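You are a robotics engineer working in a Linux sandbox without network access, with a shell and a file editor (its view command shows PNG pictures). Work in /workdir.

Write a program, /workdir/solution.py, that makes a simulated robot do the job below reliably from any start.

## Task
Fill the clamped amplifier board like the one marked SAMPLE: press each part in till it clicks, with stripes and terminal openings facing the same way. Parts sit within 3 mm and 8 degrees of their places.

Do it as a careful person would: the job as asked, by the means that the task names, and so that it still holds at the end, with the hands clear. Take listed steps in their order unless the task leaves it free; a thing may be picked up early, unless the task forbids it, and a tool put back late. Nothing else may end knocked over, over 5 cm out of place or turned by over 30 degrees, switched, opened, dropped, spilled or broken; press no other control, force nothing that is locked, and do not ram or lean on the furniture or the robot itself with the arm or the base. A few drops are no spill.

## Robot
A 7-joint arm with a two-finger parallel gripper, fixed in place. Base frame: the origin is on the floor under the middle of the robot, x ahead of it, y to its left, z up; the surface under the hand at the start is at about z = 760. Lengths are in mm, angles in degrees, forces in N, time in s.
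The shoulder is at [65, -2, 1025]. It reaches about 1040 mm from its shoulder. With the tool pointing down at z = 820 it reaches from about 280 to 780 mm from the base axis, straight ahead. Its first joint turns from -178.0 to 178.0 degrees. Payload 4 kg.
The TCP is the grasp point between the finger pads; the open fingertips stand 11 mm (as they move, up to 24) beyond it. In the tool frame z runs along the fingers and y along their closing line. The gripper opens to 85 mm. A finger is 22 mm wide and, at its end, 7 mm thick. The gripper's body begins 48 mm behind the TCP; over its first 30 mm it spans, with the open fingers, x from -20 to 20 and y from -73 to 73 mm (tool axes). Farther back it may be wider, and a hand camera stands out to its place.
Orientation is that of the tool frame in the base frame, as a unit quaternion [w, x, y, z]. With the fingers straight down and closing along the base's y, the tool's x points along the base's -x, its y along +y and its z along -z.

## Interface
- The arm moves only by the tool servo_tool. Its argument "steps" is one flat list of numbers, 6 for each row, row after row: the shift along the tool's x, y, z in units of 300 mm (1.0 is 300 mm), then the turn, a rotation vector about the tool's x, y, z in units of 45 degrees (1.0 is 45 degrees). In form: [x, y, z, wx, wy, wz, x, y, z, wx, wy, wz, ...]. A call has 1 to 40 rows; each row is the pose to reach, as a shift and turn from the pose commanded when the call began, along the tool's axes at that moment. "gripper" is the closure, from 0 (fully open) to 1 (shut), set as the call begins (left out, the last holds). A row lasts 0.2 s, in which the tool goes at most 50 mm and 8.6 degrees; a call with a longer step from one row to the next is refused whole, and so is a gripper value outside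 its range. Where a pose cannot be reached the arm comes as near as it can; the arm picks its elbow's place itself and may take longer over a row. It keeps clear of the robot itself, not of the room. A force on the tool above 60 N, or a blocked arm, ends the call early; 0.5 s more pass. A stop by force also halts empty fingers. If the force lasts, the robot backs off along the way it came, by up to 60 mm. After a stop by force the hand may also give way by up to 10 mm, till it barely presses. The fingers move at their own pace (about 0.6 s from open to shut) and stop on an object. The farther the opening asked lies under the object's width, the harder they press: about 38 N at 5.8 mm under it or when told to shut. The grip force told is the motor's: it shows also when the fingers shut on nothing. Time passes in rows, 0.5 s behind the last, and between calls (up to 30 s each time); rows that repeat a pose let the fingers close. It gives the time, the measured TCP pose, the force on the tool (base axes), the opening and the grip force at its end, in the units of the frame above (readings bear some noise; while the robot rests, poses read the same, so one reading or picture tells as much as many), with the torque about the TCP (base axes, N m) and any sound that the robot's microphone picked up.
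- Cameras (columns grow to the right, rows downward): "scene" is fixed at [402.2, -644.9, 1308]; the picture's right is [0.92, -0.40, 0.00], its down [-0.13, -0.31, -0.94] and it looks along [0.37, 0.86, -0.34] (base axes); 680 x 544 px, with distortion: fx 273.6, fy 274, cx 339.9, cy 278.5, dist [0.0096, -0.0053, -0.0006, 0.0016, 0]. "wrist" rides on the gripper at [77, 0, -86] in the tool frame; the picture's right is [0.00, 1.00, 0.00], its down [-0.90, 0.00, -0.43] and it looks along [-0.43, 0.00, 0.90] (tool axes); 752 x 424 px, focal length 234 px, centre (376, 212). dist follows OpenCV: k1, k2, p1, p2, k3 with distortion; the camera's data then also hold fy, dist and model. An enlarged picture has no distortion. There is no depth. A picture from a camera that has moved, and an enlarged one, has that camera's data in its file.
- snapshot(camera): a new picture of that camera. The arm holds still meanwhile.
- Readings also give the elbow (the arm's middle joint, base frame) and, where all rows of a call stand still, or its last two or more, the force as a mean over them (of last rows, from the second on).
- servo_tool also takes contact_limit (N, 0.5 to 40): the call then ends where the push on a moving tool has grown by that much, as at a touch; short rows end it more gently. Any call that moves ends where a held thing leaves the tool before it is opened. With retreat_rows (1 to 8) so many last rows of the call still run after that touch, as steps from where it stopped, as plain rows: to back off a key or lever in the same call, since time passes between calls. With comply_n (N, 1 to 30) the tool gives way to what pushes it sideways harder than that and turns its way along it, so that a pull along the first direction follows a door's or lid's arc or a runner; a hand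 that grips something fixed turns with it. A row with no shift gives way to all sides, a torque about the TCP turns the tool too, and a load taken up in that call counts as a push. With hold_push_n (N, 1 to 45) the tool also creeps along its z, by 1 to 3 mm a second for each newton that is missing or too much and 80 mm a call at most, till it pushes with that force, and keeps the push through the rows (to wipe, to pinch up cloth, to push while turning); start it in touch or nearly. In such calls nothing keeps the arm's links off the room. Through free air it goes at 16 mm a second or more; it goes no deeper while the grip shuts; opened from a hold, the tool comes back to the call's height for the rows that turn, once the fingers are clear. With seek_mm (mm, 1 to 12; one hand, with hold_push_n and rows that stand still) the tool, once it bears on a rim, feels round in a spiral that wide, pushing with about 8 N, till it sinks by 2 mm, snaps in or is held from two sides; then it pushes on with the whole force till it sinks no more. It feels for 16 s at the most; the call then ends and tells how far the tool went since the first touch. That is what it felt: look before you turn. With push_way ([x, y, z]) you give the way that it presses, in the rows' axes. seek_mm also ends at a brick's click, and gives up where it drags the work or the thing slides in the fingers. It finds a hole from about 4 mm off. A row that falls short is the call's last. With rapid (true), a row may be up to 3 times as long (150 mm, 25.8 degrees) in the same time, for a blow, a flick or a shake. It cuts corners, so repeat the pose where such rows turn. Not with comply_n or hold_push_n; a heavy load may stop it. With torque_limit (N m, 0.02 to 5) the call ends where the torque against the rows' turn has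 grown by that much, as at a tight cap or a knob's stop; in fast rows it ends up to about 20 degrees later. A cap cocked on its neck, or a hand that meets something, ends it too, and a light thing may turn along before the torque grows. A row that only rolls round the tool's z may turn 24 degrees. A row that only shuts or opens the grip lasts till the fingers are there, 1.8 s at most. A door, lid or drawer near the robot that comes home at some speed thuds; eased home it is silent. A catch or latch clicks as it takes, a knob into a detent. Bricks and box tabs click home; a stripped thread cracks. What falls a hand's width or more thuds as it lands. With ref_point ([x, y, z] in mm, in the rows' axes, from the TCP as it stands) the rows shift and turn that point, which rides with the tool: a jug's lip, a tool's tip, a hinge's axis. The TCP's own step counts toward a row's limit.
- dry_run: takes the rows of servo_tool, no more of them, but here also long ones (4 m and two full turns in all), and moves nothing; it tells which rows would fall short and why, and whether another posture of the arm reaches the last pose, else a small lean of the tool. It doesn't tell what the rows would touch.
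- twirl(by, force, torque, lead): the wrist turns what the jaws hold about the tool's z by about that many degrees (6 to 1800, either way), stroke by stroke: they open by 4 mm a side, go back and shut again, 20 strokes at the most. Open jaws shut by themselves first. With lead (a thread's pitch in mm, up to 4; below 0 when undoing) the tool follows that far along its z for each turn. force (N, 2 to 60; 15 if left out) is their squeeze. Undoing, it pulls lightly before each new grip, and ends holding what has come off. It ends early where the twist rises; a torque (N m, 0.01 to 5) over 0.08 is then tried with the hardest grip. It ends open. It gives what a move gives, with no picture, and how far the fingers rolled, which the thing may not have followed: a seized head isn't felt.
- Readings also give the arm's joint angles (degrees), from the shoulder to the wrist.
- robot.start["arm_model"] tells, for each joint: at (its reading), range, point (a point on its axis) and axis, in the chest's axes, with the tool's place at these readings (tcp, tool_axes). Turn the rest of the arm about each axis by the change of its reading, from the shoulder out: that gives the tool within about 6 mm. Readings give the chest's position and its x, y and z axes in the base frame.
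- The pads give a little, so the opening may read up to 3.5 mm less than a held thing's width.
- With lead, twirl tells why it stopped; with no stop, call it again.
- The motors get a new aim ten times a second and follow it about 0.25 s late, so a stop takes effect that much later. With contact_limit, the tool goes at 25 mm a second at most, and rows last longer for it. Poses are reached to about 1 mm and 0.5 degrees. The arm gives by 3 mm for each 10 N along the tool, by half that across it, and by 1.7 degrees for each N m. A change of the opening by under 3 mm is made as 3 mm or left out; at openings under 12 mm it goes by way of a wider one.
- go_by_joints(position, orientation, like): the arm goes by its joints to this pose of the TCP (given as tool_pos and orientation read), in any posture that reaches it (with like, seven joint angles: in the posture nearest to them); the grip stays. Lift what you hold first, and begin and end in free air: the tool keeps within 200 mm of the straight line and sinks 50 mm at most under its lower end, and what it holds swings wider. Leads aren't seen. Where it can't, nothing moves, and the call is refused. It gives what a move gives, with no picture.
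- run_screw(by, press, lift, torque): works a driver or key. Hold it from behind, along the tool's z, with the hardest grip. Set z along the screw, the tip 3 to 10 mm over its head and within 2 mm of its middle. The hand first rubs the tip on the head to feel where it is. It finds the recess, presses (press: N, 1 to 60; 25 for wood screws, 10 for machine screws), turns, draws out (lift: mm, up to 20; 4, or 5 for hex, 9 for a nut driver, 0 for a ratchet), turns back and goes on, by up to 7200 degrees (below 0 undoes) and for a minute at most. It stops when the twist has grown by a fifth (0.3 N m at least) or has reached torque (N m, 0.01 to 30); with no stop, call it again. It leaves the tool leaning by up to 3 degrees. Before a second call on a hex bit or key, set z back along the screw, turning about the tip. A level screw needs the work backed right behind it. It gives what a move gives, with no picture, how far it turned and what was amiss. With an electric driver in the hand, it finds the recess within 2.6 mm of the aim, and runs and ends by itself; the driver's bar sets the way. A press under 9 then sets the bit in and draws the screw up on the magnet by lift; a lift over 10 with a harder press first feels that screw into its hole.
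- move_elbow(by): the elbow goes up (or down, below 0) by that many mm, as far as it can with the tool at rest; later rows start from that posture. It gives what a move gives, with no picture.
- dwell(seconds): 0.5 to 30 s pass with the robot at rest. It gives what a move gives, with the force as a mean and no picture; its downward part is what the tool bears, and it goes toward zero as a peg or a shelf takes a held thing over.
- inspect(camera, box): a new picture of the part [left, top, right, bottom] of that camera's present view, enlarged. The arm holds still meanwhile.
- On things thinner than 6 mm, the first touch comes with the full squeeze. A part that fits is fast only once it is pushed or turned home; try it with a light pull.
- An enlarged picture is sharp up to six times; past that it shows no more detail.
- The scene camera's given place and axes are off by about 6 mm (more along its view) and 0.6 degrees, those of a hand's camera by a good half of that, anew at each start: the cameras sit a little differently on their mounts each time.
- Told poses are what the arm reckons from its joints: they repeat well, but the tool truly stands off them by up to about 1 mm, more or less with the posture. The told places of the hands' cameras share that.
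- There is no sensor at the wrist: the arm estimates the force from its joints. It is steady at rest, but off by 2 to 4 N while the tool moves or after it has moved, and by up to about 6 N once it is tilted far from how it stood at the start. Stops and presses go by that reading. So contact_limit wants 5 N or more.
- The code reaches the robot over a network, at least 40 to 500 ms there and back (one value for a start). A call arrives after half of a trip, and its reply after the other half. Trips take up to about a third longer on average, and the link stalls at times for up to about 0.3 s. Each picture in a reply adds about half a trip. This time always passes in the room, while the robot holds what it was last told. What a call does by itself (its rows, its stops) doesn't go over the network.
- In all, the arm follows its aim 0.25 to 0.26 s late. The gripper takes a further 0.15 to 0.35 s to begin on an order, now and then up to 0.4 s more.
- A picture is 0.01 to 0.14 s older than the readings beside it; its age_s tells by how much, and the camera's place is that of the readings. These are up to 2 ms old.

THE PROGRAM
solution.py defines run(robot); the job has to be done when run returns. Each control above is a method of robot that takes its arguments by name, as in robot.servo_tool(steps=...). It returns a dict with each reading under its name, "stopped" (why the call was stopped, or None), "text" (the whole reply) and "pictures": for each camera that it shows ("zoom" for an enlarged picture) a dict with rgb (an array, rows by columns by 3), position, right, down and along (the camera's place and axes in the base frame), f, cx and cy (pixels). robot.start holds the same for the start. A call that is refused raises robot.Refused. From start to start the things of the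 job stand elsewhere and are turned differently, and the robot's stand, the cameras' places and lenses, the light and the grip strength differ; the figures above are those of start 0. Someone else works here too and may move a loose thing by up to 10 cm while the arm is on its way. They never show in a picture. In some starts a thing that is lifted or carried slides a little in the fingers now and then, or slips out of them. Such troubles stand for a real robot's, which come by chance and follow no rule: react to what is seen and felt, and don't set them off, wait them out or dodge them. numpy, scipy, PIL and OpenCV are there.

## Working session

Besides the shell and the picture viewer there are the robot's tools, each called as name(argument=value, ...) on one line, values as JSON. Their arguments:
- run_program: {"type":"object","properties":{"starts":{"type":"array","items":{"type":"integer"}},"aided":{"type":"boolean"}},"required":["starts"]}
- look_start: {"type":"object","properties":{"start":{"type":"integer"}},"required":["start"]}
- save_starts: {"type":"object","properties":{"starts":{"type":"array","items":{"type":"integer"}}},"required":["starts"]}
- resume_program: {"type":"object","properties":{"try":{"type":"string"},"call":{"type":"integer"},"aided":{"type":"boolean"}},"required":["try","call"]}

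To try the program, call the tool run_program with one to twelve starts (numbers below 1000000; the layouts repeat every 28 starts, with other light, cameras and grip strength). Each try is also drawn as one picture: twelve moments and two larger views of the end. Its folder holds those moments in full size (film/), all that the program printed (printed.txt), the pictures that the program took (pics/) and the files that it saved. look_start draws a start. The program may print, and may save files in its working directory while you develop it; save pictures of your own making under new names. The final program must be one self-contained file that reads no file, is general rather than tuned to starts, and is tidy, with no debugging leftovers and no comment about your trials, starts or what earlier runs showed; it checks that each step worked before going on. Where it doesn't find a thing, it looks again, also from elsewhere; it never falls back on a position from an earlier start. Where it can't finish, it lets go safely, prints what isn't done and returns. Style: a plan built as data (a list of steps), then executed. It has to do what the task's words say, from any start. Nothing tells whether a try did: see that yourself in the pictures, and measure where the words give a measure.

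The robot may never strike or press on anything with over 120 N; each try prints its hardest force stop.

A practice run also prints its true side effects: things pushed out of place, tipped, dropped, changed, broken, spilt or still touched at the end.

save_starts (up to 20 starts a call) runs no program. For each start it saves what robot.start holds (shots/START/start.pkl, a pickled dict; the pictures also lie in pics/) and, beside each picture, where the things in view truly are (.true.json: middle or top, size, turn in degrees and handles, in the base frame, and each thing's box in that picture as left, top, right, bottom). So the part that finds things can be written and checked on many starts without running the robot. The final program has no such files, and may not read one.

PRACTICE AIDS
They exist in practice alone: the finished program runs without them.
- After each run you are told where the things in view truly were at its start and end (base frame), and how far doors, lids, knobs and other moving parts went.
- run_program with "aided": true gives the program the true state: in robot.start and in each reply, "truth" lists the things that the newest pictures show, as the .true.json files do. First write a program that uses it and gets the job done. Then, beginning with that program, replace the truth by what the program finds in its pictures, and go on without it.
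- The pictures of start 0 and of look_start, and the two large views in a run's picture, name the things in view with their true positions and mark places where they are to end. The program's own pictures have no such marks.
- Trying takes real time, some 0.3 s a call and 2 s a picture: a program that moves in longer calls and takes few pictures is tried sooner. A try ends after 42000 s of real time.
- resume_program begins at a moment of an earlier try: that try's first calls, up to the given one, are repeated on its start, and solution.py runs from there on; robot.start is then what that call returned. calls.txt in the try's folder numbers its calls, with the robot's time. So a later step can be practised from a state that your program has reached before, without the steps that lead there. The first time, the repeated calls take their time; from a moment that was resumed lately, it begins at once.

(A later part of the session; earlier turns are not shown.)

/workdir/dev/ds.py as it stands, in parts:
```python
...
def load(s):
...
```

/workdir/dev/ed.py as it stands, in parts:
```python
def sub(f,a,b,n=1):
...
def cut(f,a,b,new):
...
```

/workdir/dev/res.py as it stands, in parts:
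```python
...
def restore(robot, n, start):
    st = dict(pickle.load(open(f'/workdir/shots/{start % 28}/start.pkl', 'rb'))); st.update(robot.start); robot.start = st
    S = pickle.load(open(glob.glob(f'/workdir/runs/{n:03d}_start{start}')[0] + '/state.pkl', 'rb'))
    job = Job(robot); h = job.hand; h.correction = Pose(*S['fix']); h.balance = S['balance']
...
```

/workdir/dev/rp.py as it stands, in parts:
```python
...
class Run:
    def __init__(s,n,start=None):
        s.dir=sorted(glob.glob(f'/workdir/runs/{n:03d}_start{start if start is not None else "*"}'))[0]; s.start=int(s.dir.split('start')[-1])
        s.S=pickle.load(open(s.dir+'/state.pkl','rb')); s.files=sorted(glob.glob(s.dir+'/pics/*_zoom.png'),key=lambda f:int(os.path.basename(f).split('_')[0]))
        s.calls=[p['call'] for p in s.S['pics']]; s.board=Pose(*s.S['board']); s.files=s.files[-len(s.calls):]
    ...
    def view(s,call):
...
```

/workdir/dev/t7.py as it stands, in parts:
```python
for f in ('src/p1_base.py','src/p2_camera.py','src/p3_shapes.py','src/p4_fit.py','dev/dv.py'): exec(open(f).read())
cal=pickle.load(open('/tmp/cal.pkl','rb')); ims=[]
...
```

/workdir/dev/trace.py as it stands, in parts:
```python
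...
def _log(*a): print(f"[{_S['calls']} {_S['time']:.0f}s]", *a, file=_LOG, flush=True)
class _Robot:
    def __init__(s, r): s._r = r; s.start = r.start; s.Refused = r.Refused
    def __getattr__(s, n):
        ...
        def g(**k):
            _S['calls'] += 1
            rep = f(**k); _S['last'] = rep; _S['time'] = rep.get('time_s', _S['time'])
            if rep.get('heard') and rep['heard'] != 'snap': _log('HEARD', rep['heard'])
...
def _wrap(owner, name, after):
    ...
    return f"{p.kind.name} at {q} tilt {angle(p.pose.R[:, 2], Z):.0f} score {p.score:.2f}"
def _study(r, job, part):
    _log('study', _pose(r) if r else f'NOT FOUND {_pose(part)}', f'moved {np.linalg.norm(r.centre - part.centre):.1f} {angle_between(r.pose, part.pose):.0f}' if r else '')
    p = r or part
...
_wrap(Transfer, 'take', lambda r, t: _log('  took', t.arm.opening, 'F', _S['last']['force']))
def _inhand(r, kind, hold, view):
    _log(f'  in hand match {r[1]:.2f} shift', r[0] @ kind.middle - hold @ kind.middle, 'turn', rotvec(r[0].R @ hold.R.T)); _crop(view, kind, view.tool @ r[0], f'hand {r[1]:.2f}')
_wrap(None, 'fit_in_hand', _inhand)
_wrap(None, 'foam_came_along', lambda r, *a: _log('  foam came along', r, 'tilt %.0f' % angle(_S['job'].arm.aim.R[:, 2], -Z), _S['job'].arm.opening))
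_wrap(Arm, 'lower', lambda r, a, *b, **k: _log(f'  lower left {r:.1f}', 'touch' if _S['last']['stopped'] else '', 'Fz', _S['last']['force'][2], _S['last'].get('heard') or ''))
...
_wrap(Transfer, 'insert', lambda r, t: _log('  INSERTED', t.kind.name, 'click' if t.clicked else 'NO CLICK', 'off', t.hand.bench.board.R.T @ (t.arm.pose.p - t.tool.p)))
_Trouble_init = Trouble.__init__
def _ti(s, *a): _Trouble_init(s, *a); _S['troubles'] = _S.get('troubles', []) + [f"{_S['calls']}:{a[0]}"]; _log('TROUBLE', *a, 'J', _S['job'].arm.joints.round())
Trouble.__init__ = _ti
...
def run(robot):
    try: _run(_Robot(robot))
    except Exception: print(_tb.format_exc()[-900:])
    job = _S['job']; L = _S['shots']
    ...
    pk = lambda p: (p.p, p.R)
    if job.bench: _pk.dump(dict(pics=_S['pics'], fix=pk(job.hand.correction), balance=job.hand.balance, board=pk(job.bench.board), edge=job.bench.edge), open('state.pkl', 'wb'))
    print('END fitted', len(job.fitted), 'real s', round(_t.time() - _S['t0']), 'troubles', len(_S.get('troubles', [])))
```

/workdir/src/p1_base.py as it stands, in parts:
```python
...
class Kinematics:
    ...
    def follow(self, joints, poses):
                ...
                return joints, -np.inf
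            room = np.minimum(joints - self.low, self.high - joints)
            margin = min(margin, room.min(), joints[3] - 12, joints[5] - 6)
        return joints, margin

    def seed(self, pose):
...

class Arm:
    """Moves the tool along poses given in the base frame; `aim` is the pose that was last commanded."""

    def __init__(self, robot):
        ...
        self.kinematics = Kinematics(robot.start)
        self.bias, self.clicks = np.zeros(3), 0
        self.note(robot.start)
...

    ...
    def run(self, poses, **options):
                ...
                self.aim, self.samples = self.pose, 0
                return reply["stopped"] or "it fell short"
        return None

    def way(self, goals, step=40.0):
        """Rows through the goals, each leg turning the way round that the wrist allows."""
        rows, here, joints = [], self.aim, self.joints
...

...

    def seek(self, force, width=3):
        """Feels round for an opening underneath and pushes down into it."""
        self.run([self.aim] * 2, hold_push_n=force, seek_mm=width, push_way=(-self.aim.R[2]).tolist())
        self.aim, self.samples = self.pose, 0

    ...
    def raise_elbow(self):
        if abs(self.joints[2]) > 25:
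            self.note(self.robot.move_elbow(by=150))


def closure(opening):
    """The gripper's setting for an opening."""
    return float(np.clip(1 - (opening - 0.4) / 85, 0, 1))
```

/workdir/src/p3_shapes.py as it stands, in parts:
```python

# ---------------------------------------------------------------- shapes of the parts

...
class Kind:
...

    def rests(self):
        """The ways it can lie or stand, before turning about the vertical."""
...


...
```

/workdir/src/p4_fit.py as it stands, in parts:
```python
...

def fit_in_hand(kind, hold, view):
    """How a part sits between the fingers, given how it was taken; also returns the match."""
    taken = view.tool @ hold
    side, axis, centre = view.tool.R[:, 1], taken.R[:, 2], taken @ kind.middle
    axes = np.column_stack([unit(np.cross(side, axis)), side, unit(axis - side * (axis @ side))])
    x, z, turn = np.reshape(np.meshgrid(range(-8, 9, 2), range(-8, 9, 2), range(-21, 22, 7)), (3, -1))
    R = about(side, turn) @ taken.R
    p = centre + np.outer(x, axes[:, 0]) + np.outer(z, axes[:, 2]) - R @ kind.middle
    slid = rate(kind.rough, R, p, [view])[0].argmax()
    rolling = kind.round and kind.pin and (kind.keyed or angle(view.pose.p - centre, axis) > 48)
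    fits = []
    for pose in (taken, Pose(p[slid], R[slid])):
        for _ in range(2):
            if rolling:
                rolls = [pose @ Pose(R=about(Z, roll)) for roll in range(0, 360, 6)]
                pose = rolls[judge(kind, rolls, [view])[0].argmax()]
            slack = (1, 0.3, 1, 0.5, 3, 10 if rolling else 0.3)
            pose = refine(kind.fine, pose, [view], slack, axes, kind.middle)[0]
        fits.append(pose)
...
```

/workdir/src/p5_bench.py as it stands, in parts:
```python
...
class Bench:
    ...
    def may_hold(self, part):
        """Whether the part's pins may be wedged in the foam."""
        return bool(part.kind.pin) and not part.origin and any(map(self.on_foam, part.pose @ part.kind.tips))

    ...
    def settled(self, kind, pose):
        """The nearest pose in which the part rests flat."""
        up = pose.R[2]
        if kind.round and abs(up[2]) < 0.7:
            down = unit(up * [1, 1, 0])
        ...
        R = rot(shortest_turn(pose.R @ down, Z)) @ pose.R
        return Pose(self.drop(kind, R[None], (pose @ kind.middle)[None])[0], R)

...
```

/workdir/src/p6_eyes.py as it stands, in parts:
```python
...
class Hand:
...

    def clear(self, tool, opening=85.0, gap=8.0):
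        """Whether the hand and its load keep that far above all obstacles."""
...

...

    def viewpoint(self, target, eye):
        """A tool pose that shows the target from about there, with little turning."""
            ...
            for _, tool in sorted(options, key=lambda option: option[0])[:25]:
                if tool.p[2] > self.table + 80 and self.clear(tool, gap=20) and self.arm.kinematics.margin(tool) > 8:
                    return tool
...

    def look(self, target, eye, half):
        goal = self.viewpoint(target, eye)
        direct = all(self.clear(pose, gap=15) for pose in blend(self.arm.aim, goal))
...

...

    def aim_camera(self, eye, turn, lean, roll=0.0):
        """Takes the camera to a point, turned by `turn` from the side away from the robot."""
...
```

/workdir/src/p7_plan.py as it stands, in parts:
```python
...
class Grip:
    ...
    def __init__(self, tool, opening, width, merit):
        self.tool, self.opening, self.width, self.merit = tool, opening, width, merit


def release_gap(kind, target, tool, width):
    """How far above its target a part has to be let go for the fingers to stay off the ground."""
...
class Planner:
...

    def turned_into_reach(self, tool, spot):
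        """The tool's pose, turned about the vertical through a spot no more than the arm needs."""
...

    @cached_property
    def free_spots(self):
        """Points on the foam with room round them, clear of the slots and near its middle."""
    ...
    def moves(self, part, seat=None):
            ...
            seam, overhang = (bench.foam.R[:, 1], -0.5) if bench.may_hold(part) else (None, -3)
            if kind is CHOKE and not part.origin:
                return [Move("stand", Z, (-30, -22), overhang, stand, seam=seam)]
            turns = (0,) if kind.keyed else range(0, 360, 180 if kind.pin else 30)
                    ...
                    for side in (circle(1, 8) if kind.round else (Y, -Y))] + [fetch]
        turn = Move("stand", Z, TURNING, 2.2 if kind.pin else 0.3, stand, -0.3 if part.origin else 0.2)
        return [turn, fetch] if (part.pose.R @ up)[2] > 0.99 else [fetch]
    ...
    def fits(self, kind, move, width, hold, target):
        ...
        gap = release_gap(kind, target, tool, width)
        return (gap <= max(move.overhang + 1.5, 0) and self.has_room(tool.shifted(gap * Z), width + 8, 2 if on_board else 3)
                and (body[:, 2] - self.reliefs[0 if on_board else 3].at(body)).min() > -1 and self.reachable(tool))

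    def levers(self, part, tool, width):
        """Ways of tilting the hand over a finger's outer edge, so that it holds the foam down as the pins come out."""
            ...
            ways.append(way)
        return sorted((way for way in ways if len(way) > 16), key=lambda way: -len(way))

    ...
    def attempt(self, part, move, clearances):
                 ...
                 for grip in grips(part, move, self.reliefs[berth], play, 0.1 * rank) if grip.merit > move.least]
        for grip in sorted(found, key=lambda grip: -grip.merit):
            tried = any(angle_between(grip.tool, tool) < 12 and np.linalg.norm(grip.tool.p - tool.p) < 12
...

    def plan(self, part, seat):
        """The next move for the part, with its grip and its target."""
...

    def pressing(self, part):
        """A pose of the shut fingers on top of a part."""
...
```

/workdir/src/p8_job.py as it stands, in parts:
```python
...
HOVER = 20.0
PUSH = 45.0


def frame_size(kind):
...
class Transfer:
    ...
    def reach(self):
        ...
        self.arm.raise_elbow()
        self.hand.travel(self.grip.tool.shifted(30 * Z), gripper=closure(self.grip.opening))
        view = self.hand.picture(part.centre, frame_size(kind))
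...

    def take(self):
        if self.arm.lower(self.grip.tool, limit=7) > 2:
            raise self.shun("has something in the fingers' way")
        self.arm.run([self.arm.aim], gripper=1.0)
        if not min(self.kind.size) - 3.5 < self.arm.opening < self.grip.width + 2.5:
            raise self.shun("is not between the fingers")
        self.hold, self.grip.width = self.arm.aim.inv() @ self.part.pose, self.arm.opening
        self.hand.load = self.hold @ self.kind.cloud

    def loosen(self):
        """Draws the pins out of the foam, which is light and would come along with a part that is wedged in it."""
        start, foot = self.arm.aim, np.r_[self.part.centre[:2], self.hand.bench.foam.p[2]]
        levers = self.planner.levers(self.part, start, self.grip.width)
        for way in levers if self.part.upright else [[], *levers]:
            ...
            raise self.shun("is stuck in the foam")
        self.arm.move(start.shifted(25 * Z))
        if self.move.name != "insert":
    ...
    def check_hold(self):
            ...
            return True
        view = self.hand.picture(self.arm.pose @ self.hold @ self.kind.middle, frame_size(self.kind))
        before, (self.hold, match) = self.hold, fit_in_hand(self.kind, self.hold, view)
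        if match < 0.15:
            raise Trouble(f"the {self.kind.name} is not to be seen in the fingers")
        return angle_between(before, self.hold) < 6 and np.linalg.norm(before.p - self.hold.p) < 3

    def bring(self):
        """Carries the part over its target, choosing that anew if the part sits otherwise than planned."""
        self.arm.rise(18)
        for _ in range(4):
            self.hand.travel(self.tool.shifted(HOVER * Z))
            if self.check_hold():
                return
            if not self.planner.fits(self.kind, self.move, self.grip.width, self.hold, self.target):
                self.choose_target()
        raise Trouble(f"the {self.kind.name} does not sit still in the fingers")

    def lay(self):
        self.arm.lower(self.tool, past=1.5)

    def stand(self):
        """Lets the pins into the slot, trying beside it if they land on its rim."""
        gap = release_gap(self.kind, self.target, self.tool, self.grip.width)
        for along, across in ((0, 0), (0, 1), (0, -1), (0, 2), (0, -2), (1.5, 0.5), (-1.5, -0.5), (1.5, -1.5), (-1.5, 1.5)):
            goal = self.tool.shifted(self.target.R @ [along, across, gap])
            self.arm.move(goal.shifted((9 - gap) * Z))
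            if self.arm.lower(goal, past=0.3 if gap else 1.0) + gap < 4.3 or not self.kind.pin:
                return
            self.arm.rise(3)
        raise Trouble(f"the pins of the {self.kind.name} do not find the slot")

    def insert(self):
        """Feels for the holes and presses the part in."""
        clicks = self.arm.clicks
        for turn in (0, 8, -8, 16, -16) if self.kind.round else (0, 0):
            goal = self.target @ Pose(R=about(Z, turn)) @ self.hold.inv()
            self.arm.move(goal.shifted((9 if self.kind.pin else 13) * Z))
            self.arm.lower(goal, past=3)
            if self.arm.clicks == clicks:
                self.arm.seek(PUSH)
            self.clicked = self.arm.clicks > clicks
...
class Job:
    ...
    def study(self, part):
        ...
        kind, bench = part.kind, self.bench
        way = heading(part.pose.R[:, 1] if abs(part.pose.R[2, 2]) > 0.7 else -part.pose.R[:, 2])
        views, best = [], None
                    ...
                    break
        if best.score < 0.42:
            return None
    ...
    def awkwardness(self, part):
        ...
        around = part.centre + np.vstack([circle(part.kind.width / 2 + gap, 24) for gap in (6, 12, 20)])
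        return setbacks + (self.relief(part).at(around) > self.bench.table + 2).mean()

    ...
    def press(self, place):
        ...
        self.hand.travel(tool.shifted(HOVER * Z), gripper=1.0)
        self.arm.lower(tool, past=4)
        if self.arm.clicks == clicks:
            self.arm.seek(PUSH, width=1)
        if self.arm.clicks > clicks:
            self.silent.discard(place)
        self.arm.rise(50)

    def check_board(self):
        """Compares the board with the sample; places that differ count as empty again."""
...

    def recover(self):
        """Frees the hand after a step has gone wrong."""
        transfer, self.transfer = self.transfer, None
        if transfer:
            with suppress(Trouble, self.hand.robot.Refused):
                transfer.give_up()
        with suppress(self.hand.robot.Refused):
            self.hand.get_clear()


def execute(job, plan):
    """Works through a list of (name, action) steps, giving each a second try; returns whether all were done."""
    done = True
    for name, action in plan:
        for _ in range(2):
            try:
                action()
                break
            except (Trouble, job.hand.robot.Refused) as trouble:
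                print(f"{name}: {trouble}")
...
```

```bash
cd /workdir; python - <<'EOF'
exec(open('/workdir/dev/ed.py').read())
f='src/p1_base.py'
sub(f,'''            room = np.minimum(joints - self.low, self.high - joints)
            margin = min(margin, room.min(), joints[3] - 12, joints[5] - 6)
        return joints, margin
''','''            room = np.minimum(joints - self.low, self.high - joints)
            margin = min(margin, room[:6].min(), joints[3] - 12, joints[5] - 6)
        return joints, min(margin, room[6] - 20)
''')
sub(f,'''class Arm:
''','''SHORT = "it fell short"


class Arm:
''')
sub(f,'reply["stopped"] or "it fell short"','reply["stopped"] or SHORT')
cut(f,'    def way(self','    def seek(self','''    def way(self, goal, step=40.0):
        """Rows straight to the goal, turning the way round that the wrist allows."""
        twist = wrap(swing_twist(goal.R)[1] - swing_twist(self.aim.R)[1])
        options = []
        for laps in (0, -np.sign(twist)):
            rows = blend(self.aim, goal, laps, step)
            joints, margin = self.kinematics.follow(self.joints, rows[:-1:2] + rows[-1:])
            options.append((abs(joints[6]) + 500 * (margin < -30), rows))
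            if options[-1][0] < 155:
                break
        return min(options, key=lambda option: option[0])[1]

    def settle(self):
        """In free air the readings tell what pose is commanded."""
        error = np.r_[self.pose.p - self.aim.p, rotvec(self.pose.R @ self.aim.R.T)]
        self.samples = 1 if np.abs(error).max() > 1.6 else min(self.samples + 1, 4)
        self.aim = self.aim.nudged(error / self.samples)

    def move(self, goal, route=None, **options):
        """Goes through free air, straight or by the rows that `route` makes for the goal."""
        for _ in range(2):
            stopped = self.run((route or self.way)(goal) + [goal] * 2, **options)
            if stopped != SHORT:
                break
        if stopped:
            raise Trouble(f"the arm was stopped on its way: {stopped}")
        self.settle()

    def lower(self, goal, past=0.0, limit=6.0, up=Z):
        """Goes down to `past` mm beyond the goal, or to a touch; returns the height left above the goal."""
        start = (self.aim.p - goal.p) @ up
        heights = np.r_[np.arange(start - 3, 9, -3), np.arange(min(start - 1, 8), -past, -1.0), -past]
        self.touched = bool(self.run([goal.shifted(height * up) for height in heights], contact_limit=limit))
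        left = (self.pose.p - goal.p) @ up
        if self.touched:
            self.aim = goal.shifted(left * up)
        return left

    def rise(self, height):
        """Goes straight up, gently at first."""
        steps = [z for z in (2, 5, 10, 18, 30, 55, 80, 110) if z < height] + [height]
        stopped = self.run([self.aim.shifted(z * Z) for z in steps])
        if stopped not in (None, SHORT):
            raise Trouble(f"the arm could not rise: {stopped}")

    def push(self, force):
        """Presses straight on, and at last a little harder still."""
        clicks = self.clicks
        self.run([self.aim] * 10, hold_push_n=force)
        if self.clicks == clicks:
            self.run([self.aim.shifted(-depth * Z) for depth in (1, 2, 2, 2)])

''')
sub(f,"self.bias, self.clicks = np.zeros(3), 0","self.bias, self.clicks, self.touched = np.zeros(3), 0, False")
sub(f,"def seek(self, force, width=3):","def seek(self, force):"); sub(f,"seek_mm=width,","seek_mm=3,")
sub(f,'''            self.note(self.robot.move_elbow(by=150))
''','''            self.note(self.robot.move_elbow(by=150))

    def unwind(self, point):
        """Takes up the plain elbow-up posture, with the fingers down at that point."""
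        home = Pose(point, tool_axes(heading(point) + 180))
        joints = self.kinematics.follow(self.kinematics.seed(home), [home])[0]
        x, y, z, w = Rotation.from_matrix(home.R).as_quat().tolist()
        self.note(self.robot.go_by_joints(position=home.p.tolist(), orientation=[w, x, y, z], like=joints.tolist()))
        self.aim, self.samples = self.pose, 0
''')

f='src/p3_shapes.py'
sub(f,'''    def rests(self):''','''    def squared(self, R, normal):
        """The nearest axes with which the part lies flat against a plane with that normal."""
        own = normal @ R
        if self.round and abs(own[2]) < 0.7:
            flat = unit(own * [1, 1, 0])
        else:
            flat = np.sign(own) * (np.abs(own) == np.abs(own).max())
        return rot(shortest_turn(R @ flat, normal)) @ R

    def rests(self):''')
f='src/p5_bench.py'
cut(f,'        up = pose.R[2]\n','        return Pose(self.drop(kind, R[None]','        R = kind.squared(pose.R, Z)\n')
sub(f,'''        return bool(part.kind.pin) and not part.origin and any(map(self.on_foam, part.pose @ part.kind.tips))''',
'''        pinned = part.kind.pin > 0 and part.pose.R[2, 2] > 0.6 and not part.origin
        return bool(pinned) and any(map(self.on_foam, part.pose @ part.kind.tips))''')

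cut('src/p4_fit.py','def fit_in_hand',None,'''def fit_in_hand(kind, hold, view):
    """How a part sits between the fingers, given how it was taken: it may have slid up or down, or swivelled.

    One picture does not tell how far off the part is, so that is left as it was.
    """
    taken = view.tool @ hold
    side, centre = view.tool.R[:, 1], taken @ kind.middle
    sight = unit(view.pose.p - centre)
    axes = np.column_stack([unit(np.cross(side, sight)), side, unit(sight - side * (sight @ side))])
    slide, turn = np.reshape(np.meshgrid(np.arange(-9, 9.1, 1.5), range(-30, 31, 6)), (2, -1))
    R = about(side, turn) @ taken.R
    p = centre + np.outer(slide, Z) - R @ kind.middle
    best = rate(kind.fine, R, p, [view])[0].argmax()
    (kept, share), (slid, other) = (
        refine(kind.fine, pose, [view], (0.5, 0.1, 0.01, 0.01, swivel, 0.01), axes, kind.middle)
        for pose, swivel in ((taken, 0.2), (Pose(p[best], R[best]), 2.0)))
    return view.tool.inv() @ (slid if other > share + 0.15 else kept)
''')

f='src/p6_eyes.py'
cut(f,'    def clear(self','    def viewpoint','''    def least_height(self, tool):
        """How low the tool may pass there. A load is carried low, so that it cannot fall far."""
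        if self.load is None:
            points, gap, floor = np.vstack(undersides(tool.R, 85)) + tool.p, 15, self.table + 60
        else:
            points = np.vstack([np.vstack(undersides(tool.R, self.arm.opening)) + tool.p, tool @ self.load])
            gap, floor = 7, self.table + 22
        tops = floor if self.obstacles is None else np.maximum(self.obstacles.at(points), floor)
        return tool.p[2] + (tops + gap - points[:, 2]).max()

    def route(self, goal):
        """Rows that go up, over all that is on the way, and down to the goal."""
        step = 38.0 if self.load is None else 22.0
        rows = [self.arm.aim] + self.arm.way(goal, step)
        least = ndimage.maximum_filter1d([self.least_height(row) for row in rows], 3)
        heights, order = np.maximum(least, [row.p[2] for row in rows]), np.arange(len(rows))
        heights = (heights - 0.8 * step * np.abs(order - order[:, None])).max(1)
        rows = [row.at_height(height) for row, height in zip(rows, heights)]
        return blend(self.arm.aim, rows[0], step=step) + rows + blend(rows[-1], goal, step=step)

    def travel(self, goal, **options):
        self.arm.move(goal, self.route, **options)

''')
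sub(f,"if tool.p[2] > self.table + 80 and self.clear(tool, gap=20) and self.arm.kinematics.margin(tool) > 8:","if tool.p[2] > max(self.table + 80, self.least_height(tool) - 3) and self.arm.kinematics.margin(tool) > 8:")
cut(f,'        goal = self.viewpoint(target, eye)','    def aim_camera','''        self.travel(self.viewpoint(target, eye), gripper=float(self.load is not None))
        return self.picture(target, half)

    def get_clear(self):
        """Rises from wherever the hand is, as far as the arm will go, and unwinds the arm if it is twisted."""
        arm = self.arm
        arm.rise(np.clip(self.table + TRAVEL - arm.aim.p[2], 15, 120))
        if abs(arm.joints[2]) > 55 or abs(arm.joints[6]) > 165 or arm.joints[5] > 112 or arm.joints[3] < 12:
            home = unit(arm.aim.p * [1, 1, 0]) * 500 + (self.table + 280) * Z
            arm.run(blend(arm.aim, Pose(home, tool_axes(swing_twist(arm.aim.R)[1]))))
            arm.unwind(home)

''')

f='src/p7_plan.py'
sub(f,'''        self.tool, self.opening, self.width, self.merit = tool, opening, width, merit
''','''        self.tool, self.opening, self.width, self.merit = tool, opening, width, merit
        side = tool.R[:, 1]
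        self.up = unit(Z - side * side[2])
''')
sub(f,'''                return [Move("stand", Z, (-30, -22), overhang, stand, seam=seam)]''','''                return [Move("stand", Z, (0,), overhang, stand, seam=seam)]''')
sub(f,"if kind is CHOKE and not part.origin:",'if kind is CHOKE and part.origin != "stand":')
cut(f,'    def turned_into_reach','    @cached_property\n    def free_spots','')
cut(f,'        for grip in sorted(found','    def plan(self','''        found = [grip for grip in sorted(found, key=lambda grip: -grip.merit)
                 if not any(angle_between(grip.tool, tool) < 12 and np.linalg.norm(grip.tool.p - tool.p) < 12
                            for tool in self.shunned)]
        for tilt, grip in product((0,) if move.seam is None else (42, 32), found):
            if self.reachable(grip.tool) and (not tilt or self.levers(part, grip.tool, grip.width, tilt)):
                target = self.target(part.kind, move, grip.width, grip.tool.inv() @ part.pose)
                if target:
                    return move, grip, target
        return None

''')
sub(f,"def levers(self, part, tool, width):","def levers(self, part, tool, width, least):")
sub(f,"if len(way) > 16)","if 2 * len(way) >= least)")
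sub(f,'''        return (gap <= max(move.overhang + 1.5, 0) and''','''        return (gap <= max(move.overhang + 1.5, 0.6) and''')
sub(f,"2.2 if kind.pin else 0.3, stand","1.7 if kind.pin else 0.3, stand")

f='src/p8_job.py'
sub(f,"self.hand.travel(self.grip.tool.shifted(30 * Z)","self.hand.travel(self.grip.tool.shifted(30 * self.grip.up)")
cut(f,'    def take(self)','    def loosen','''    def take(self):
        if self.arm.lower(self.grip.tool, limit=7, up=self.grip.up) > 2 and self.arm.touched:
            raise self.shun("has something in the fingers' way")
        self.arm.run([self.arm.aim], gripper=1.0)
        if not min(self.kind.size) - 3.5 < self.arm.opening < self.grip.width + 2.5:
            raise self.shun("is not between the fingers")
        hold = self.arm.pose.inv() @ self.part.pose
        R = self.kind.squared(hold.R, Y)
        self.hold = Pose(hold @ self.kind.middle * [1, 0, 1] - R @ self.kind.middle, R)
        self.grip.width = self.arm.opening
        self.hand.load, self.hand.obstacles = self.hold @ self.kind.cloud, self.planner.reliefs[6]

''')
sub(f,"self.planner.levers(self.part, start, self.grip.width)","self.planner.levers(self.part, start, self.grip.width, 24)")
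sub(f,"self.arm.move(start.shifted(25 * Z))","self.arm.move(start.shifted(18 * Z))")
cut(f,'        view = self.hand.picture(self.arm.pose @ self.hold','# ------------------------------------------------','''        view = self.hand.picture(self.arm.pose @ self.hold @ self.kind.middle, frame_size(self.kind))
        before, self.hold = self.hold, fit_in_hand(self.kind, self.hold, view)
        return angle_between(before, self.hold) < 6 and np.linalg.norm(before.p - self.hold.p) < 4

    def bring(self):
        """Carries the part over its target, choosing that anew if the part sits otherwise than planned."""
        self.arm.rise(10)
        for _ in range(3):
            self.hand.travel(self.tool.shifted(HOVER * Z))
            if self.check_hold():
                return
            if not self.planner.fits(self.kind, self.move, self.grip.width, self.hold, self.target):
                self.choose_target()
        raise Trouble(f"the {self.kind.name} does not sit still in the fingers")

    def lay(self):
        self.arm.lower(self.tool, past=4, limit=5)

    def trials(self):
        """Poses round the target, likeliest first, in which the pins may find the slot."""
        doubt = 1e3 if self.kind is CHOKE and self.part.upright else 12 if self.kind.round else 1
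        turns = range(-84, 85, 12) if doubt > 99 else range(-36, 37, 12)
        options = sorted(product((0, 1.5, -1.5), (0, 0.9, -0.9, 1.8, -1.8, 2.7, -2.7), turns),
                         key=lambda option: np.linalg.norm(np.divide(option, (0.8, 1.0, doubt))))
        return [self.target @ Pose([along, across, 0], about(Z, turn))
                for along, across, turn in options[:45 if doubt > 99 else 24 if self.kind.round else 14]]

    def stand(self):
        """Lets the pins into the slot, trying beside it if they land on its rim."""
        if not self.kind.pin:
            return self.lay()
        gap = release_gap(self.kind, self.target, self.tool, self.grip.width)
        for target in self.trials():
            goal = target @ self.hold.inv()
            if self.planner.has_room(goal.shifted((gap + 1) * Z), self.grip.width, 1) and self.planner.reachable(goal):
                self.arm.move(goal.shifted(8.5 * Z))
                if self.arm.lower(goal, past=1 - gap, limit=5) < 3.2:
                    return
                self.arm.rise(4)
        raise Trouble(f"the pins of the {self.kind.name} do not find the slot")

    def insert(self):
        """Feels for the holes and presses the part in."""
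        clicks, entry = self.arm.clicks, self.kind.pin or SHAFT
        for turn in (0, 8, -8, 16, -16) if self.kind.round else (0, 0):
            goal = self.target @ Pose(R=about(Z, turn)) @ self.hold.inv()
            self.arm.move(goal.shifted((entry + 3) * Z))
            self.arm.lower(goal, past=3)
            if self.arm.clicks == clicks:
                self.arm.seek(PUSH)
            self.clicked = self.arm.clicks > clicks
            if self.clicked:
                return
            self.check_hold()
            if ((self.arm.pose @ self.hold).p - self.target.p)[2] < 0.55 * entry:
                return
            self.arm.rise(12)
        raise Trouble(f"the {self.kind.name} does not find its holes")

    def release(self):
        self.arm.open_to(max(self.arm.opening + 8, 12.5))
        self.hold = self.hand.load = None
        self.arm.rise(np.clip(self.hand.table + TRAVEL - self.arm.aim.p[2], 25, 120))

    def give_up(self):
        """Lets go. A part that is still held is first put back, or stood in a slot if it was taken upright."""
        if self.hold and self.arm.opening > 1.5:
            self.move, self.target = self.planner.parking(self.part, self.grip.width, self.hold)
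            self.arm.rise(10)
            self.hand.travel(self.tool.shifted(HOVER * Z))
            try:
                getattr(self, self.move.name)()
            except Trouble:
                self.lay()
            self.part = self.job.replace(self.part, Part(self.kind, self.target))
        self.release()


''')
sub(f,"PUSH = 45.0\n","PUSH = 45.0\nSHAFT = 10.0\n")
sub('src/p7_plan.py','''    def pressing(self''','''    def parking(self, part, width, hold):
        """The move and the target for getting rid of a held part."""
        stand = Move("stand", Z, (), 1.0, partial(Planner.standing, kind=part.kind))
        target = part.upright and part.kind.pin and self.target(part.kind, stand, width, hold)
        return (stand, target) if target else (Move("lay", Z, (), 0, None), part.pose)

    def pressing(self''')
cut(f,'        way = heading(part.pose.R[:, 1]','        if best.score < 0.42','''        erect = abs(part.pose.R[2, 2]) > 0.7
        front = heading(part.pose.R @ ((X if kind.round else -Y) if erect else -Z))
        eye = [115 if kind.round and kind.pin and not erect else 80, 0, 165]
        views, best = [], None
        for turn in (40, -40, 180):
            views.append(self.hand.look(part.centre, part.centre + about(Z, front + turn) @ eye, frame_size(kind)))
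            if len(views) > 1:
                options = [bench.polish(kind, [part.pose], views)]
                if not part.origin or options[0].score < SURE:
                    options.append(bench.climb(kind, *bench.guesses(kind, part.centre, views)[1:], views))
                best = max(options, key=lambda option: option.score)
                if best.score > SURE:
                    break
''')
sub(f,'''            return None
        if kind is CHOKE''','''            return None
        align(views, best)
        best = bench.polish(kind, [best.pose], views)
        if kind is CHOKE''')
cut(f,'        self.arm.lower(tool, past=4)','    def check_board','''        self.arm.lower(tool, past=4)
        if self.arm.clicks == clicks and self.arm.touched:
            self.arm.push(PUSH)
        if self.arm.clicks > clicks:
            self.silent.discard(place)
        self.arm.rise(60)

''')
cut(f,'    def recover(self)','def execute','''    def recover(self):
        """Frees the hand after a step has gone wrong, and finds out what has become of the part in work."""
        transfer, self.transfer = self.transfer, None
        setbacks = (Trouble, self.hand.robot.Refused)
        for _ in range(2):
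            with suppress(*setbacks):
                if transfer:
                    transfer.give_up()
            with suppress(*setbacks):
                self.hand.get_clear()
            if self.hand.load is None:
                break
        self.hand.load = None
        with suppress(*setbacks):
            if transfer and not self.replace(transfer.part, self.study(transfer.part)):
                self.find_parts()


''')
sub(f,'''        return setbacks + (self.relief(part).at(around) > self.bench.table + 2).mean()''','''        return setbacks + (self.relief(part).at(around) > self.bench.table + 2).mean() + (part.kind in FUSES)''')

f='dev/trace.py'
sub(f,'''            rep = f(**k); _S['last'] = rep;''','''            t = _t.time(); rep = f(**k); _T[n[:4]] = _T.get(n[:4], 0) + _t.time() - t; _S['truth'] = rep.get('truth') or _S.get('truth')
            _S['last'] = rep;''')
sub(f,"class _Robot:","_T = {}\nclass _Stop(BaseException): pass\nclass _Robot:")
sub(f,"def _study(r, job, part):","""def _err(kind, pose, R=np.eye(3)):
    c = pose @ ((kind.height - kind.pin) / 2 * Z); T = [t for t in _S.get('truth') or [] if 'centre' in t and np.linalg.norm(np.array(t['centre']) - c) < 15]
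    if not T: return ''
    t = min(T, key=lambda t: np.linalg.norm(np.array(t['centre']) - c))
    return f" ERR {R.T @ (c - t['centre'])} yaw {wrap(heading(pose.R[:, 0]) - t['yaw'], 360 if kind.keyed else 180):.0f} tilt {t.get('tilt', 0)}"
def _study(r, job, part):""")
sub(f,"""{angle_between(r.pose, part.pose):.0f}' if r else '')""","""{angle_between(r.pose, part.pose):.0f}' + _err(r.kind, r.pose) if r else '')""")
cut(f,"def _inhand","_wrap(None, 'fit_in_hand'","""def _inhand(r, kind, hold, view):
    _S.setdefault('hands', []).append((_S['calls'], kind.name, (hold.p, hold.R), _S.get('truth')))
    _log(f'  in hand match shift', r @ kind.middle - hold @ kind.middle, 'turn', rotvec(r.R @ hold.R.T)[1].round(), _err(kind, view.tool @ r, view.tool.R)); _crop(view, kind, view.tool @ r, 'hand')
""")
sub(f,"'J', _S['job'].arm.joints.round())","'J', _S['job'].arm.joints.round()); _cap()")
sub(f,"_Trouble_init = Trouble","""_wrap(Arm, 'push', lambda r, a, f: _log('  push', _S['last'].get('heard'), _S['last']['force'], a.clicks))
_settle = Arm.settle
def _st(a): _S.setdefault('settle', []).append(np.r_[a.samples, a.pose.p - a.aim.p]); _settle(a)
Arm.settle = _st
def _cap():
    if len(_S['troubles']) >= CAP: raise _Stop
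_pp = lambda p: (p.p, p.R)
def _dump(job):
    pt = lambda p: (p.kind.name, _pp(p.pose), p.score, p.origin); h = job.hand
    if _S.get('cl') is not job.clutter: _S['cl'] = job.clutter; _S['cln'] = f"clutter{_S['calls']}.npz"; np.savez_compressed(_S['cln'], job.clutter.heights)
    _S.setdefault('states', {})[_S['calls']] = dict(parts=[pt(p) for p in job.parts], fitted={k.name: pt(p) for k, p in job.fitted.items()}, silent=[p.name for p in job.silent],
        seats={k.name: (v[0].name, _pp(v[1])) for k, v in job.seats.items()}, slots=job.slots, model=_pp(job.model), foam=_pp(job.bench.foam), clutter=_S['cln'], bias=job.arm.bias, shunned=[_pp(p) for p in job.shunned])
_fill, _planner = Job.fill, Job.planner
def _f(job, place): _dump(job); _log('==', place.name); _fill(job, place)
def _p(job, part): _dump(job); return _planner(job, part)
Job.fill, Job.planner = _f, _p
CAP = 6
_Trouble_init = Trouble""")
sub(f,"    except Exception: print","    except _Stop: pass\n    except Exception: print")
sub(f,"dict(pics=_S['pics'],","dict(pics=_S['pics'], states=_S.get('states'), hands=_S.get('hands'), settle=_S.get('settle'),")
sub(f,"'troubles', len(_S.get('troubles', [])))","{k: round(v) for k, v in _T.items()}, 'troubles', len(_S.get('troubles', [])))")
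EOF
cat > dev/load.py <<'EOF'
import glob as _glob, pickle as _pk
def load_state(job, n, start, call):
    d = _glob.glob(f'/workdir/runs/{n:03d}_start{start}')[0]; S = _pk.load(open(d + '/state.pkl', 'rb')); s = S['states'][call]
    K = {k.name: k for k in KINDS}; P = {p.name: p for p in PLACES}; h = job.hand
    h.correction, h.balance = Pose(*S['fix']), S['balance']; board = Pose(*S['board']); h.table = board.p[2] - BOARD_LEVEL
    h.bench = Bench(board, Pose(*s['foam']), S['edge']); pt = lambda t: Part(K[t[0]], Pose(*t[1]), t[2], t[3])
    job.parts = [pt(t) for t in s['parts']]; job.fitted = {P[k]: pt(t) for k, t in s['fitted'].items()}; job.silent = {P[k] for k in s['silent']}
    job.seats = {P[k]: (K[v[0]], Pose(*v[1])) for k, v in s['seats'].items()}; job.slots = s['slots']; job.model = Pose(*s['model'])
    job.clutter = Relief(board, np.load(d + '/' + s['clutter'])['arr_0']); job.arm.bias = s['bias']; job.replace(None, None); job.shunned[:] = [Pose(*p) for p in s.get('shunned', [])]
EOF
cat > dev/resume.sh <<'EOF'
#!/bin/bash
# resume.sh RUN START CALL [CAP] [extra python] : builds a solution that continues from a dumped fill state
cd /workdir; cat > /tmp/tail.py <<EOT

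CAP = ${4:-6}; _S['calls'] = $3
def _load(job): load_state(job, int('$1'), $2, $3); job.shunned.clear()
Job.measure_bench = _load; Job.read_sample = lambda job: None
_fp = Job.find_parts
def _fp1(job): Job.find_parts = _fp
Job.find_parts = _fp1
_run2 = run
def run(robot):
    st = dict(_pk.load(open('/workdir/shots/$(($2 % 28))/start.pkl', 'rb'))); st.update(robot.start); robot.start = st; _run2(robot)
$5
EOT
dev/build.sh dev/trace.py dev/load.py /tmp/tail.py
EOF
chmod +x dev/resume.sh; cat > dev/log.sh <<'EOF'
#!/bin/bash
# log.sh RUN from to : condensed log
awk -v a=$2 -v b=$3 '{c=substr($1,2)+0; if(c>=a&&c<=b)print}' /workdir/runs/$1*/log.txt | grep -v -e ' foam \[' -e ' took' -e STOP | sed -e 's/ [0-9]*s\]/]/' -e 's/  */ /g' -e 's/\[ /[/g' -e 's/capacitor/cap/' -e 's/terminal block/term/' -e 's/the arm was stopped on its way: //' -e 's/ score / s/' -e 's/ match//' -e 's/ Fz.*//' -e 's/2: it sank.*/sank/' -e '/hover/s/ J .*//' -e 's/lower left/L/' -e 's/ open [0-9.]*//' | cut -c1-135
EOF
chmod +x dev/log.sh; dev/build.sh dev/trace.py
```

```text
(no output)
```

run_program(starts=[3], aided=true)

```text
start 3: the program ran to its end; ended at 813 s after 417 calls; force stops 0; side effects: pcb block is still touched; picture: runs/023_start3/film.png
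truly, at the start (base frame, mm): red plug fuse middle [675.0, 52.0, 763.0], turned 88.0 degrees; blue plug fuse middle [740.0, 67.0, 763.0], turned 88.0 degrees; yellow film capacitor middle [635.0, 19.0, 765.0], turned 116.0 degrees; yellow film capacitor middle [827.0, 130.0, 765.0], turned 119.0 degrees; grey terminal block middle [597.0, 63.0, 766.0], turned 150.0 degrees; grey terminal block middle [514.0, 177.0, 766.0], turned -51.0 degrees; orange relay middle [767.0, 110.0, 768.0], turned -46.0 degrees; orange relay middle [490.0, 225.0, 779.0], turned 71.0 degrees; copper choke middle [548.0, 92.0, 769.0], turned -53.0 degrees; copper choke middle [721.0, 260.0, 769.0], turned -36.0 degrees; slim green capacitor middle [547.0, 297.0, 766.0], turned 122.0 degrees; slim green capacitor middle [761.0, 209.0, 771.0], turned 23.0 degrees; slim purple capacitor middle [583.0, 278.0, 782.0], turned 137.0 degrees; slim purple capacitor middle [745.0, -15.0, 766.0], turned -21.0 degrees; heat sink middle [787.0, 19.0, 771.0], turned 156.0 degrees; large black capacitor middle [456.0, 268.0, 777.0], turned -144.0 degrees
truly, at the end (base frame, mm): red plug fuse middle [675.0, 52.0, 763.0], turned 89.0 degrees; blue plug fuse middle [740.0, 67.0, 763.0], turned 88.0 degrees; yellow film capacitor middle [625.0, 210.0, 784.0], turned -20.0 degrees; grey terminal block middle [597.0, 63.0, 766.0], turned 150.0 degrees; grey terminal block middle [513.0, 176.0, 766.0], turned -49.0 degrees; orange relay middle [684.0, 207.0, 790.0], turned 40.0 degrees; orange relay middle [387.0, 408.0, 788.0], turned 134.0 degrees; copper choke middle [548.0, 92.0, 769.0], turned -53.0 degrees; copper choke middle [721.0, 260.0, 769.0], turned -36.0 degrees; slim green capacitor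 middle [546.0, 297.0, 766.0], turned 125.0 degrees; slim green capacitor middle [757.0, 211.0, 766.0], turned 138.0 degrees; slim purple capacitor middle [446.0, 409.0, 790.0], turned -43.0 degrees; slim purple capacitor middle [745.0, -15.0, 766.0], turned -21.0 degrees; heat sink middle [787.0, 19.0, 771.0], turned 156.0 degrees; large black capacitor middle [456.0, 268.0, 777.0], turned -144.0 degrees; large black capacitor middle [846.0, 86.0, 772.0], turned -133.0 degrees
fit C7: the arm was stopped on its way: it fell short
fit C7: the film capacitor has something in the fingers' way
fit K2: the pins of the relay do not find the slot
fit K2: the relay has something in the fingers' way
END fitted 3 real s 809 {'serv': 649, 'snap': 1, 'insp': 62, 'move': 5, 'go_b': 5} troubles 6
```

```bash
cd /workdir; dev/log.sh 023 0 420
```

```text
[24] sample l5 l6 h6 c7 c6 r5 b6 g6 p6 p5 g5 f7 f7 t4 r7 r9 t3 k7 k7
[58] study choke at [18.2 103. -5.3] tilt 90 s0.91 moved 0.5 2 ERR [0.2 -1.1 -0.5] yaw 71 tilt 90
[62] study term at [72.7 -120.6 -8. ] tilt 90 s0.79 moved 0.4 0 ERR [-0. -1.3 -0.1] yaw -0 tilt 90
[66] study large cap at [-174. -77.4 3.1] tilt 90 s0.69 moved 0.4 2 ERR [1. -0.6 0. ] yaw 0 tilt 90
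[71] study green cap at [-127.6 9. -7.8] tilt 90 s0.73 moved 0.3 2 ERR [-0.2 -0.7 0.1] yaw -1 tilt 90
[75] study knob at [-53.8 -14.7 5.7] tilt 0 s0.86 moved 0.3 86
[79] study term at [-66.2 -103.2 -8.2] tilt 90 s0.79 moved 0.1 3 ERR [1.2 0.1 -0.3] yaw 0 tilt 90
[85] study green cap at [84.7 98.5 -4.3] tilt 118 s0.65 moved 0.3 1 ERR [-0.4 -0.5 0.1] yaw 1 tilt 118
[85] found 19 missing [] low []
[85] == K1
[91] study relay at [-119.5 -82.7 7.1] tilt 79 s1.02 moved 2.1 86 ERR [-2.3 1.2 1.5] yaw 0 tilt 9
[91] PLAN lay relay lean 4 w 20.0 merit 0.82
[94] hover 0.68 shift [0.7 0.3 0. ]
[95] L -0.2
[99] L 3.6 touch
[107] study relay at [20. -22.2 5.7] tilt 91 s0.66 moved 20.1 179 ERR [0.7 -0.1 -1.4] yaw 0 tilt 90
[107] PLAN stand relay lean 64 w 20.0 merit 0.25
[109] hover 0.78 shift [0.1 0.7 0. ]
[110] L -0.1
[114] in hand shift [0.2 -0. 0.2] turn 0.0 ERR [-0.1 -0.8 1.9] yaw -1 tilt 1
[116] L -0.9
[122] study relay at [74.4 59.8 7.3] tilt 1 s1.01 moved 0.8 2 ERR [-0.2 -0.1 -0.8] yaw 0 tilt 0
[122] PLAN insert relay lean 1 w 16.0 merit 0.76
[125] hover 1.03 shift [0.3 -0.3 0. ]
[126] L -0.3
[130] in hand shift [0.3 -0.1 0.3] turn 0.0 ERR [-0.2 -0.1 -0.9] yaw 0 tilt 1
[132] L 3.6 touch
[133] seek [-0.4, -0.2, -1.3] snap sank
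[133] INSERTED relay click off [-0.7 -0.4 1.9]
[135] == C5
[141] study purple cap at [-88.8 19. 10.4] tilt 1 s0.88 moved 0.9 3 ERR [0.2 0. -0.7] yaw -0 tilt 0
[141] PLAN insert purple cap lean 1 w 13.0 merit 0.64
[143] hover 0.93 shift [-0.1 -0.5 -0. ]
[144] L 0.6
[149] foam came along False tilt 43 12.8
[153] in hand shift [0.1 -0. 1.6] turn -0.0 ERR [-1. 0.4 2.4] yaw -2 tilt 3
[155] L 1.0 touch
[156] seek [0.9, 0.2, -2.1] snap sank
[156] INSERTED purple cap click off [0.7 0.8 -1.4]
[158] == VOL
[164] study knob at [-56.5 -19.9 10.3] tilt 4 s0.85 moved 7.5 102
[164] PLAN insert knob lean 4 w 16.0 merit 0.84
[166] hover 1.01 shift [0.1 -0.1 0. ]
[167] L -0.2
[171] in hand shift [-0.2 0. -0.2] turn 0.0 
[173] L 1.6 touch
[174] seek [-0.9, 0.0, -3.9] None sank
[175] in hand shift [0.1 -0. 0.1] turn -0.0 
[175] INSERTED knob NO CLICK off [-0.5 -0.4 -2.9]
[179] L 3.1 touch
[180] push snap [-10.9, -9.2, 44.7] 3
[181] == C7
[187] study film cap at [126.1 -130.5 -9. ] tilt 90 s0.87 moved 0.6 0 ERR [-0.3 -0.7 -0.1] yaw -0 tilt 90
[187] PLAN lay film cap lean 0 w 18.0 merit 0.87
[190] hover 1.00 shift [0.2 -0.3 0. ]
[191] L -0.3
[195] L 6.1 touch
[206] TROUBLE it fell short J [15. 73. -18. 1. 18. 105. 113.]
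[209] == C7
[217] study film cap at [-11.3 -5.4 8.3] tilt 82 s0.53 moved 3.7 8 ERR [-0.5 -0.9 -2.2] yaw -0 tilt 94
[217] PLAN stand film cap lean 64 w 18.0 merit 0.44
[219] hover 0.55 shift [0.4 -0.3 0. ]
[220] L 3.7 touch
[220] TROUBLE the film cap has something in the fingers' way J [-45. 86. -66. 100. 9. 12. 90.]
[231] study film cap at [-10.9 -5.7 7.8] tilt 81 s0.60 moved 0.6 2 ERR [0.5 -1.3 -2.8] yaw 1 tilt 94
[231] == K2
[237] study relay at [159.9 21.7 -6.1] tilt 91 s0.87 moved 0.5 2 ERR [0.5 -0.2 -0.1] yaw -0 tilt 90
[237] PLAN lay relay lean 15 w 20.0 merit 0.74
[239] hover 0.90 shift [0.3 -0.1 -0. ]
[240] L -0.1
[244] L 9.2 touch
[254] study relay at [23. 37.8 12.9] tilt 23 s0.64 moved 5.4 67 ERR [-0.3 -3. -7. ] yaw -0 tilt 94
[254] PLAN stand relay lean 3 w 20.0 merit 0.32
[256] hover 0.75 shift [0.1 -0.4 0. ]
[257] L 1.4
[262] foam came along False tilt 47 19.9
[269] in hand shift [0.2 0.1 0.2] turn -0.0 ERR [-2.9 -0.5 6.1] yaw -0 tilt 67
[271] L 9.8 touch
[274] L 10.0 touch
[277] L 9.9 touch
[280] L 9.5 touch
[283] L 9.7 touch
[286] L 9.8 touch
[289] L 9.6 touch
[292] L 9.6 touch
[295] L 9.7 touch
[298] L 9.5 touch
[301] L 9.7 touch
[304] L 9.6 touch
[307] L 9.9 touch
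[310] L 9.3 touch
[311] TROUBLE the pins of the relay do not find the slot J [20. 54. 20. 72. -46. 45. -112.]
[315] L 9.7 touch
[318] L 9.5 touch
[321] L 9.8 touch
[324] L 9.5 touch
[327] L 9.7 touch
[330] L 9.4 touch
[333] L 9.5 touch
[336] L 9.5 touch
[339] L 9.5 touch
[342] L 9.3 touch
[345] L 9.5 touch
[348] L 9.5 touch
[351] L 9.6 touch
[354] L 9.6 touch
[355] TROUBLE the pins of the relay do not find the slot J [19. 54. 20. 72. -45. 45. -112.]
[356] L 9.5 touch
[363] study relay at [78. 58.5 9.7] tilt 90 s0.68 moved 4.7 120 ERR [-1.2 -3.7 -8.4] yaw 16 tilt 86
[363] == K2
[371] study relay at [79.9 56. 13.3] tilt 28 s0.48 moved 4.8 110 ERR [2. 1.4 -7.5] yaw 2 tilt 86
[371] PLAN lay relay lean 16 w 20.0 merit 0.55
[373] hover 0.47 shift [0. -0.1 0. ]
[374] L 2.8
[378] foam came along False tilt 16 20.4
[384] L 7.6 touch
[394] study relay at [43.2 30.1 13.8] tilt 28 s0.65 moved 11.0 28 ERR [2.2 -1.7 -4.9] yaw 1 tilt 91
[394] PLAN lay relay lean 30 w 20.0 merit 0.79
[396] hover 0.60 shift [-0.7 0.4 0. ]
[397] L 5.3 touch
[397] TROUBLE the relay has something in the fingers' way J [7. 76. 8. 24. -34. 96. -51.]
[406] study relay at [42.4 29.8 14.3] tilt 27 s0.59 moved 0.5 2 ERR [1.4 -1.6 -4.5] yaw 1 tilt 91
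[406] == C8
[414] study film cap at [-7.9 -6.8 8.5] tilt 95 s0.58 moved 3.3 19 ERR [0.3 0.8 -1.3] yaw -1 tilt 94
[414] PLAN lay film cap lean 8 w 18.0 merit 0.81
[416] hover 0.72 shift [-0.2 -0.7 0. ]
[417] L 4.0 touch
[417] TROUBLE the film cap has something in the fingers' way J [13. 58. -11. 60. 5. 69. 48.]
```

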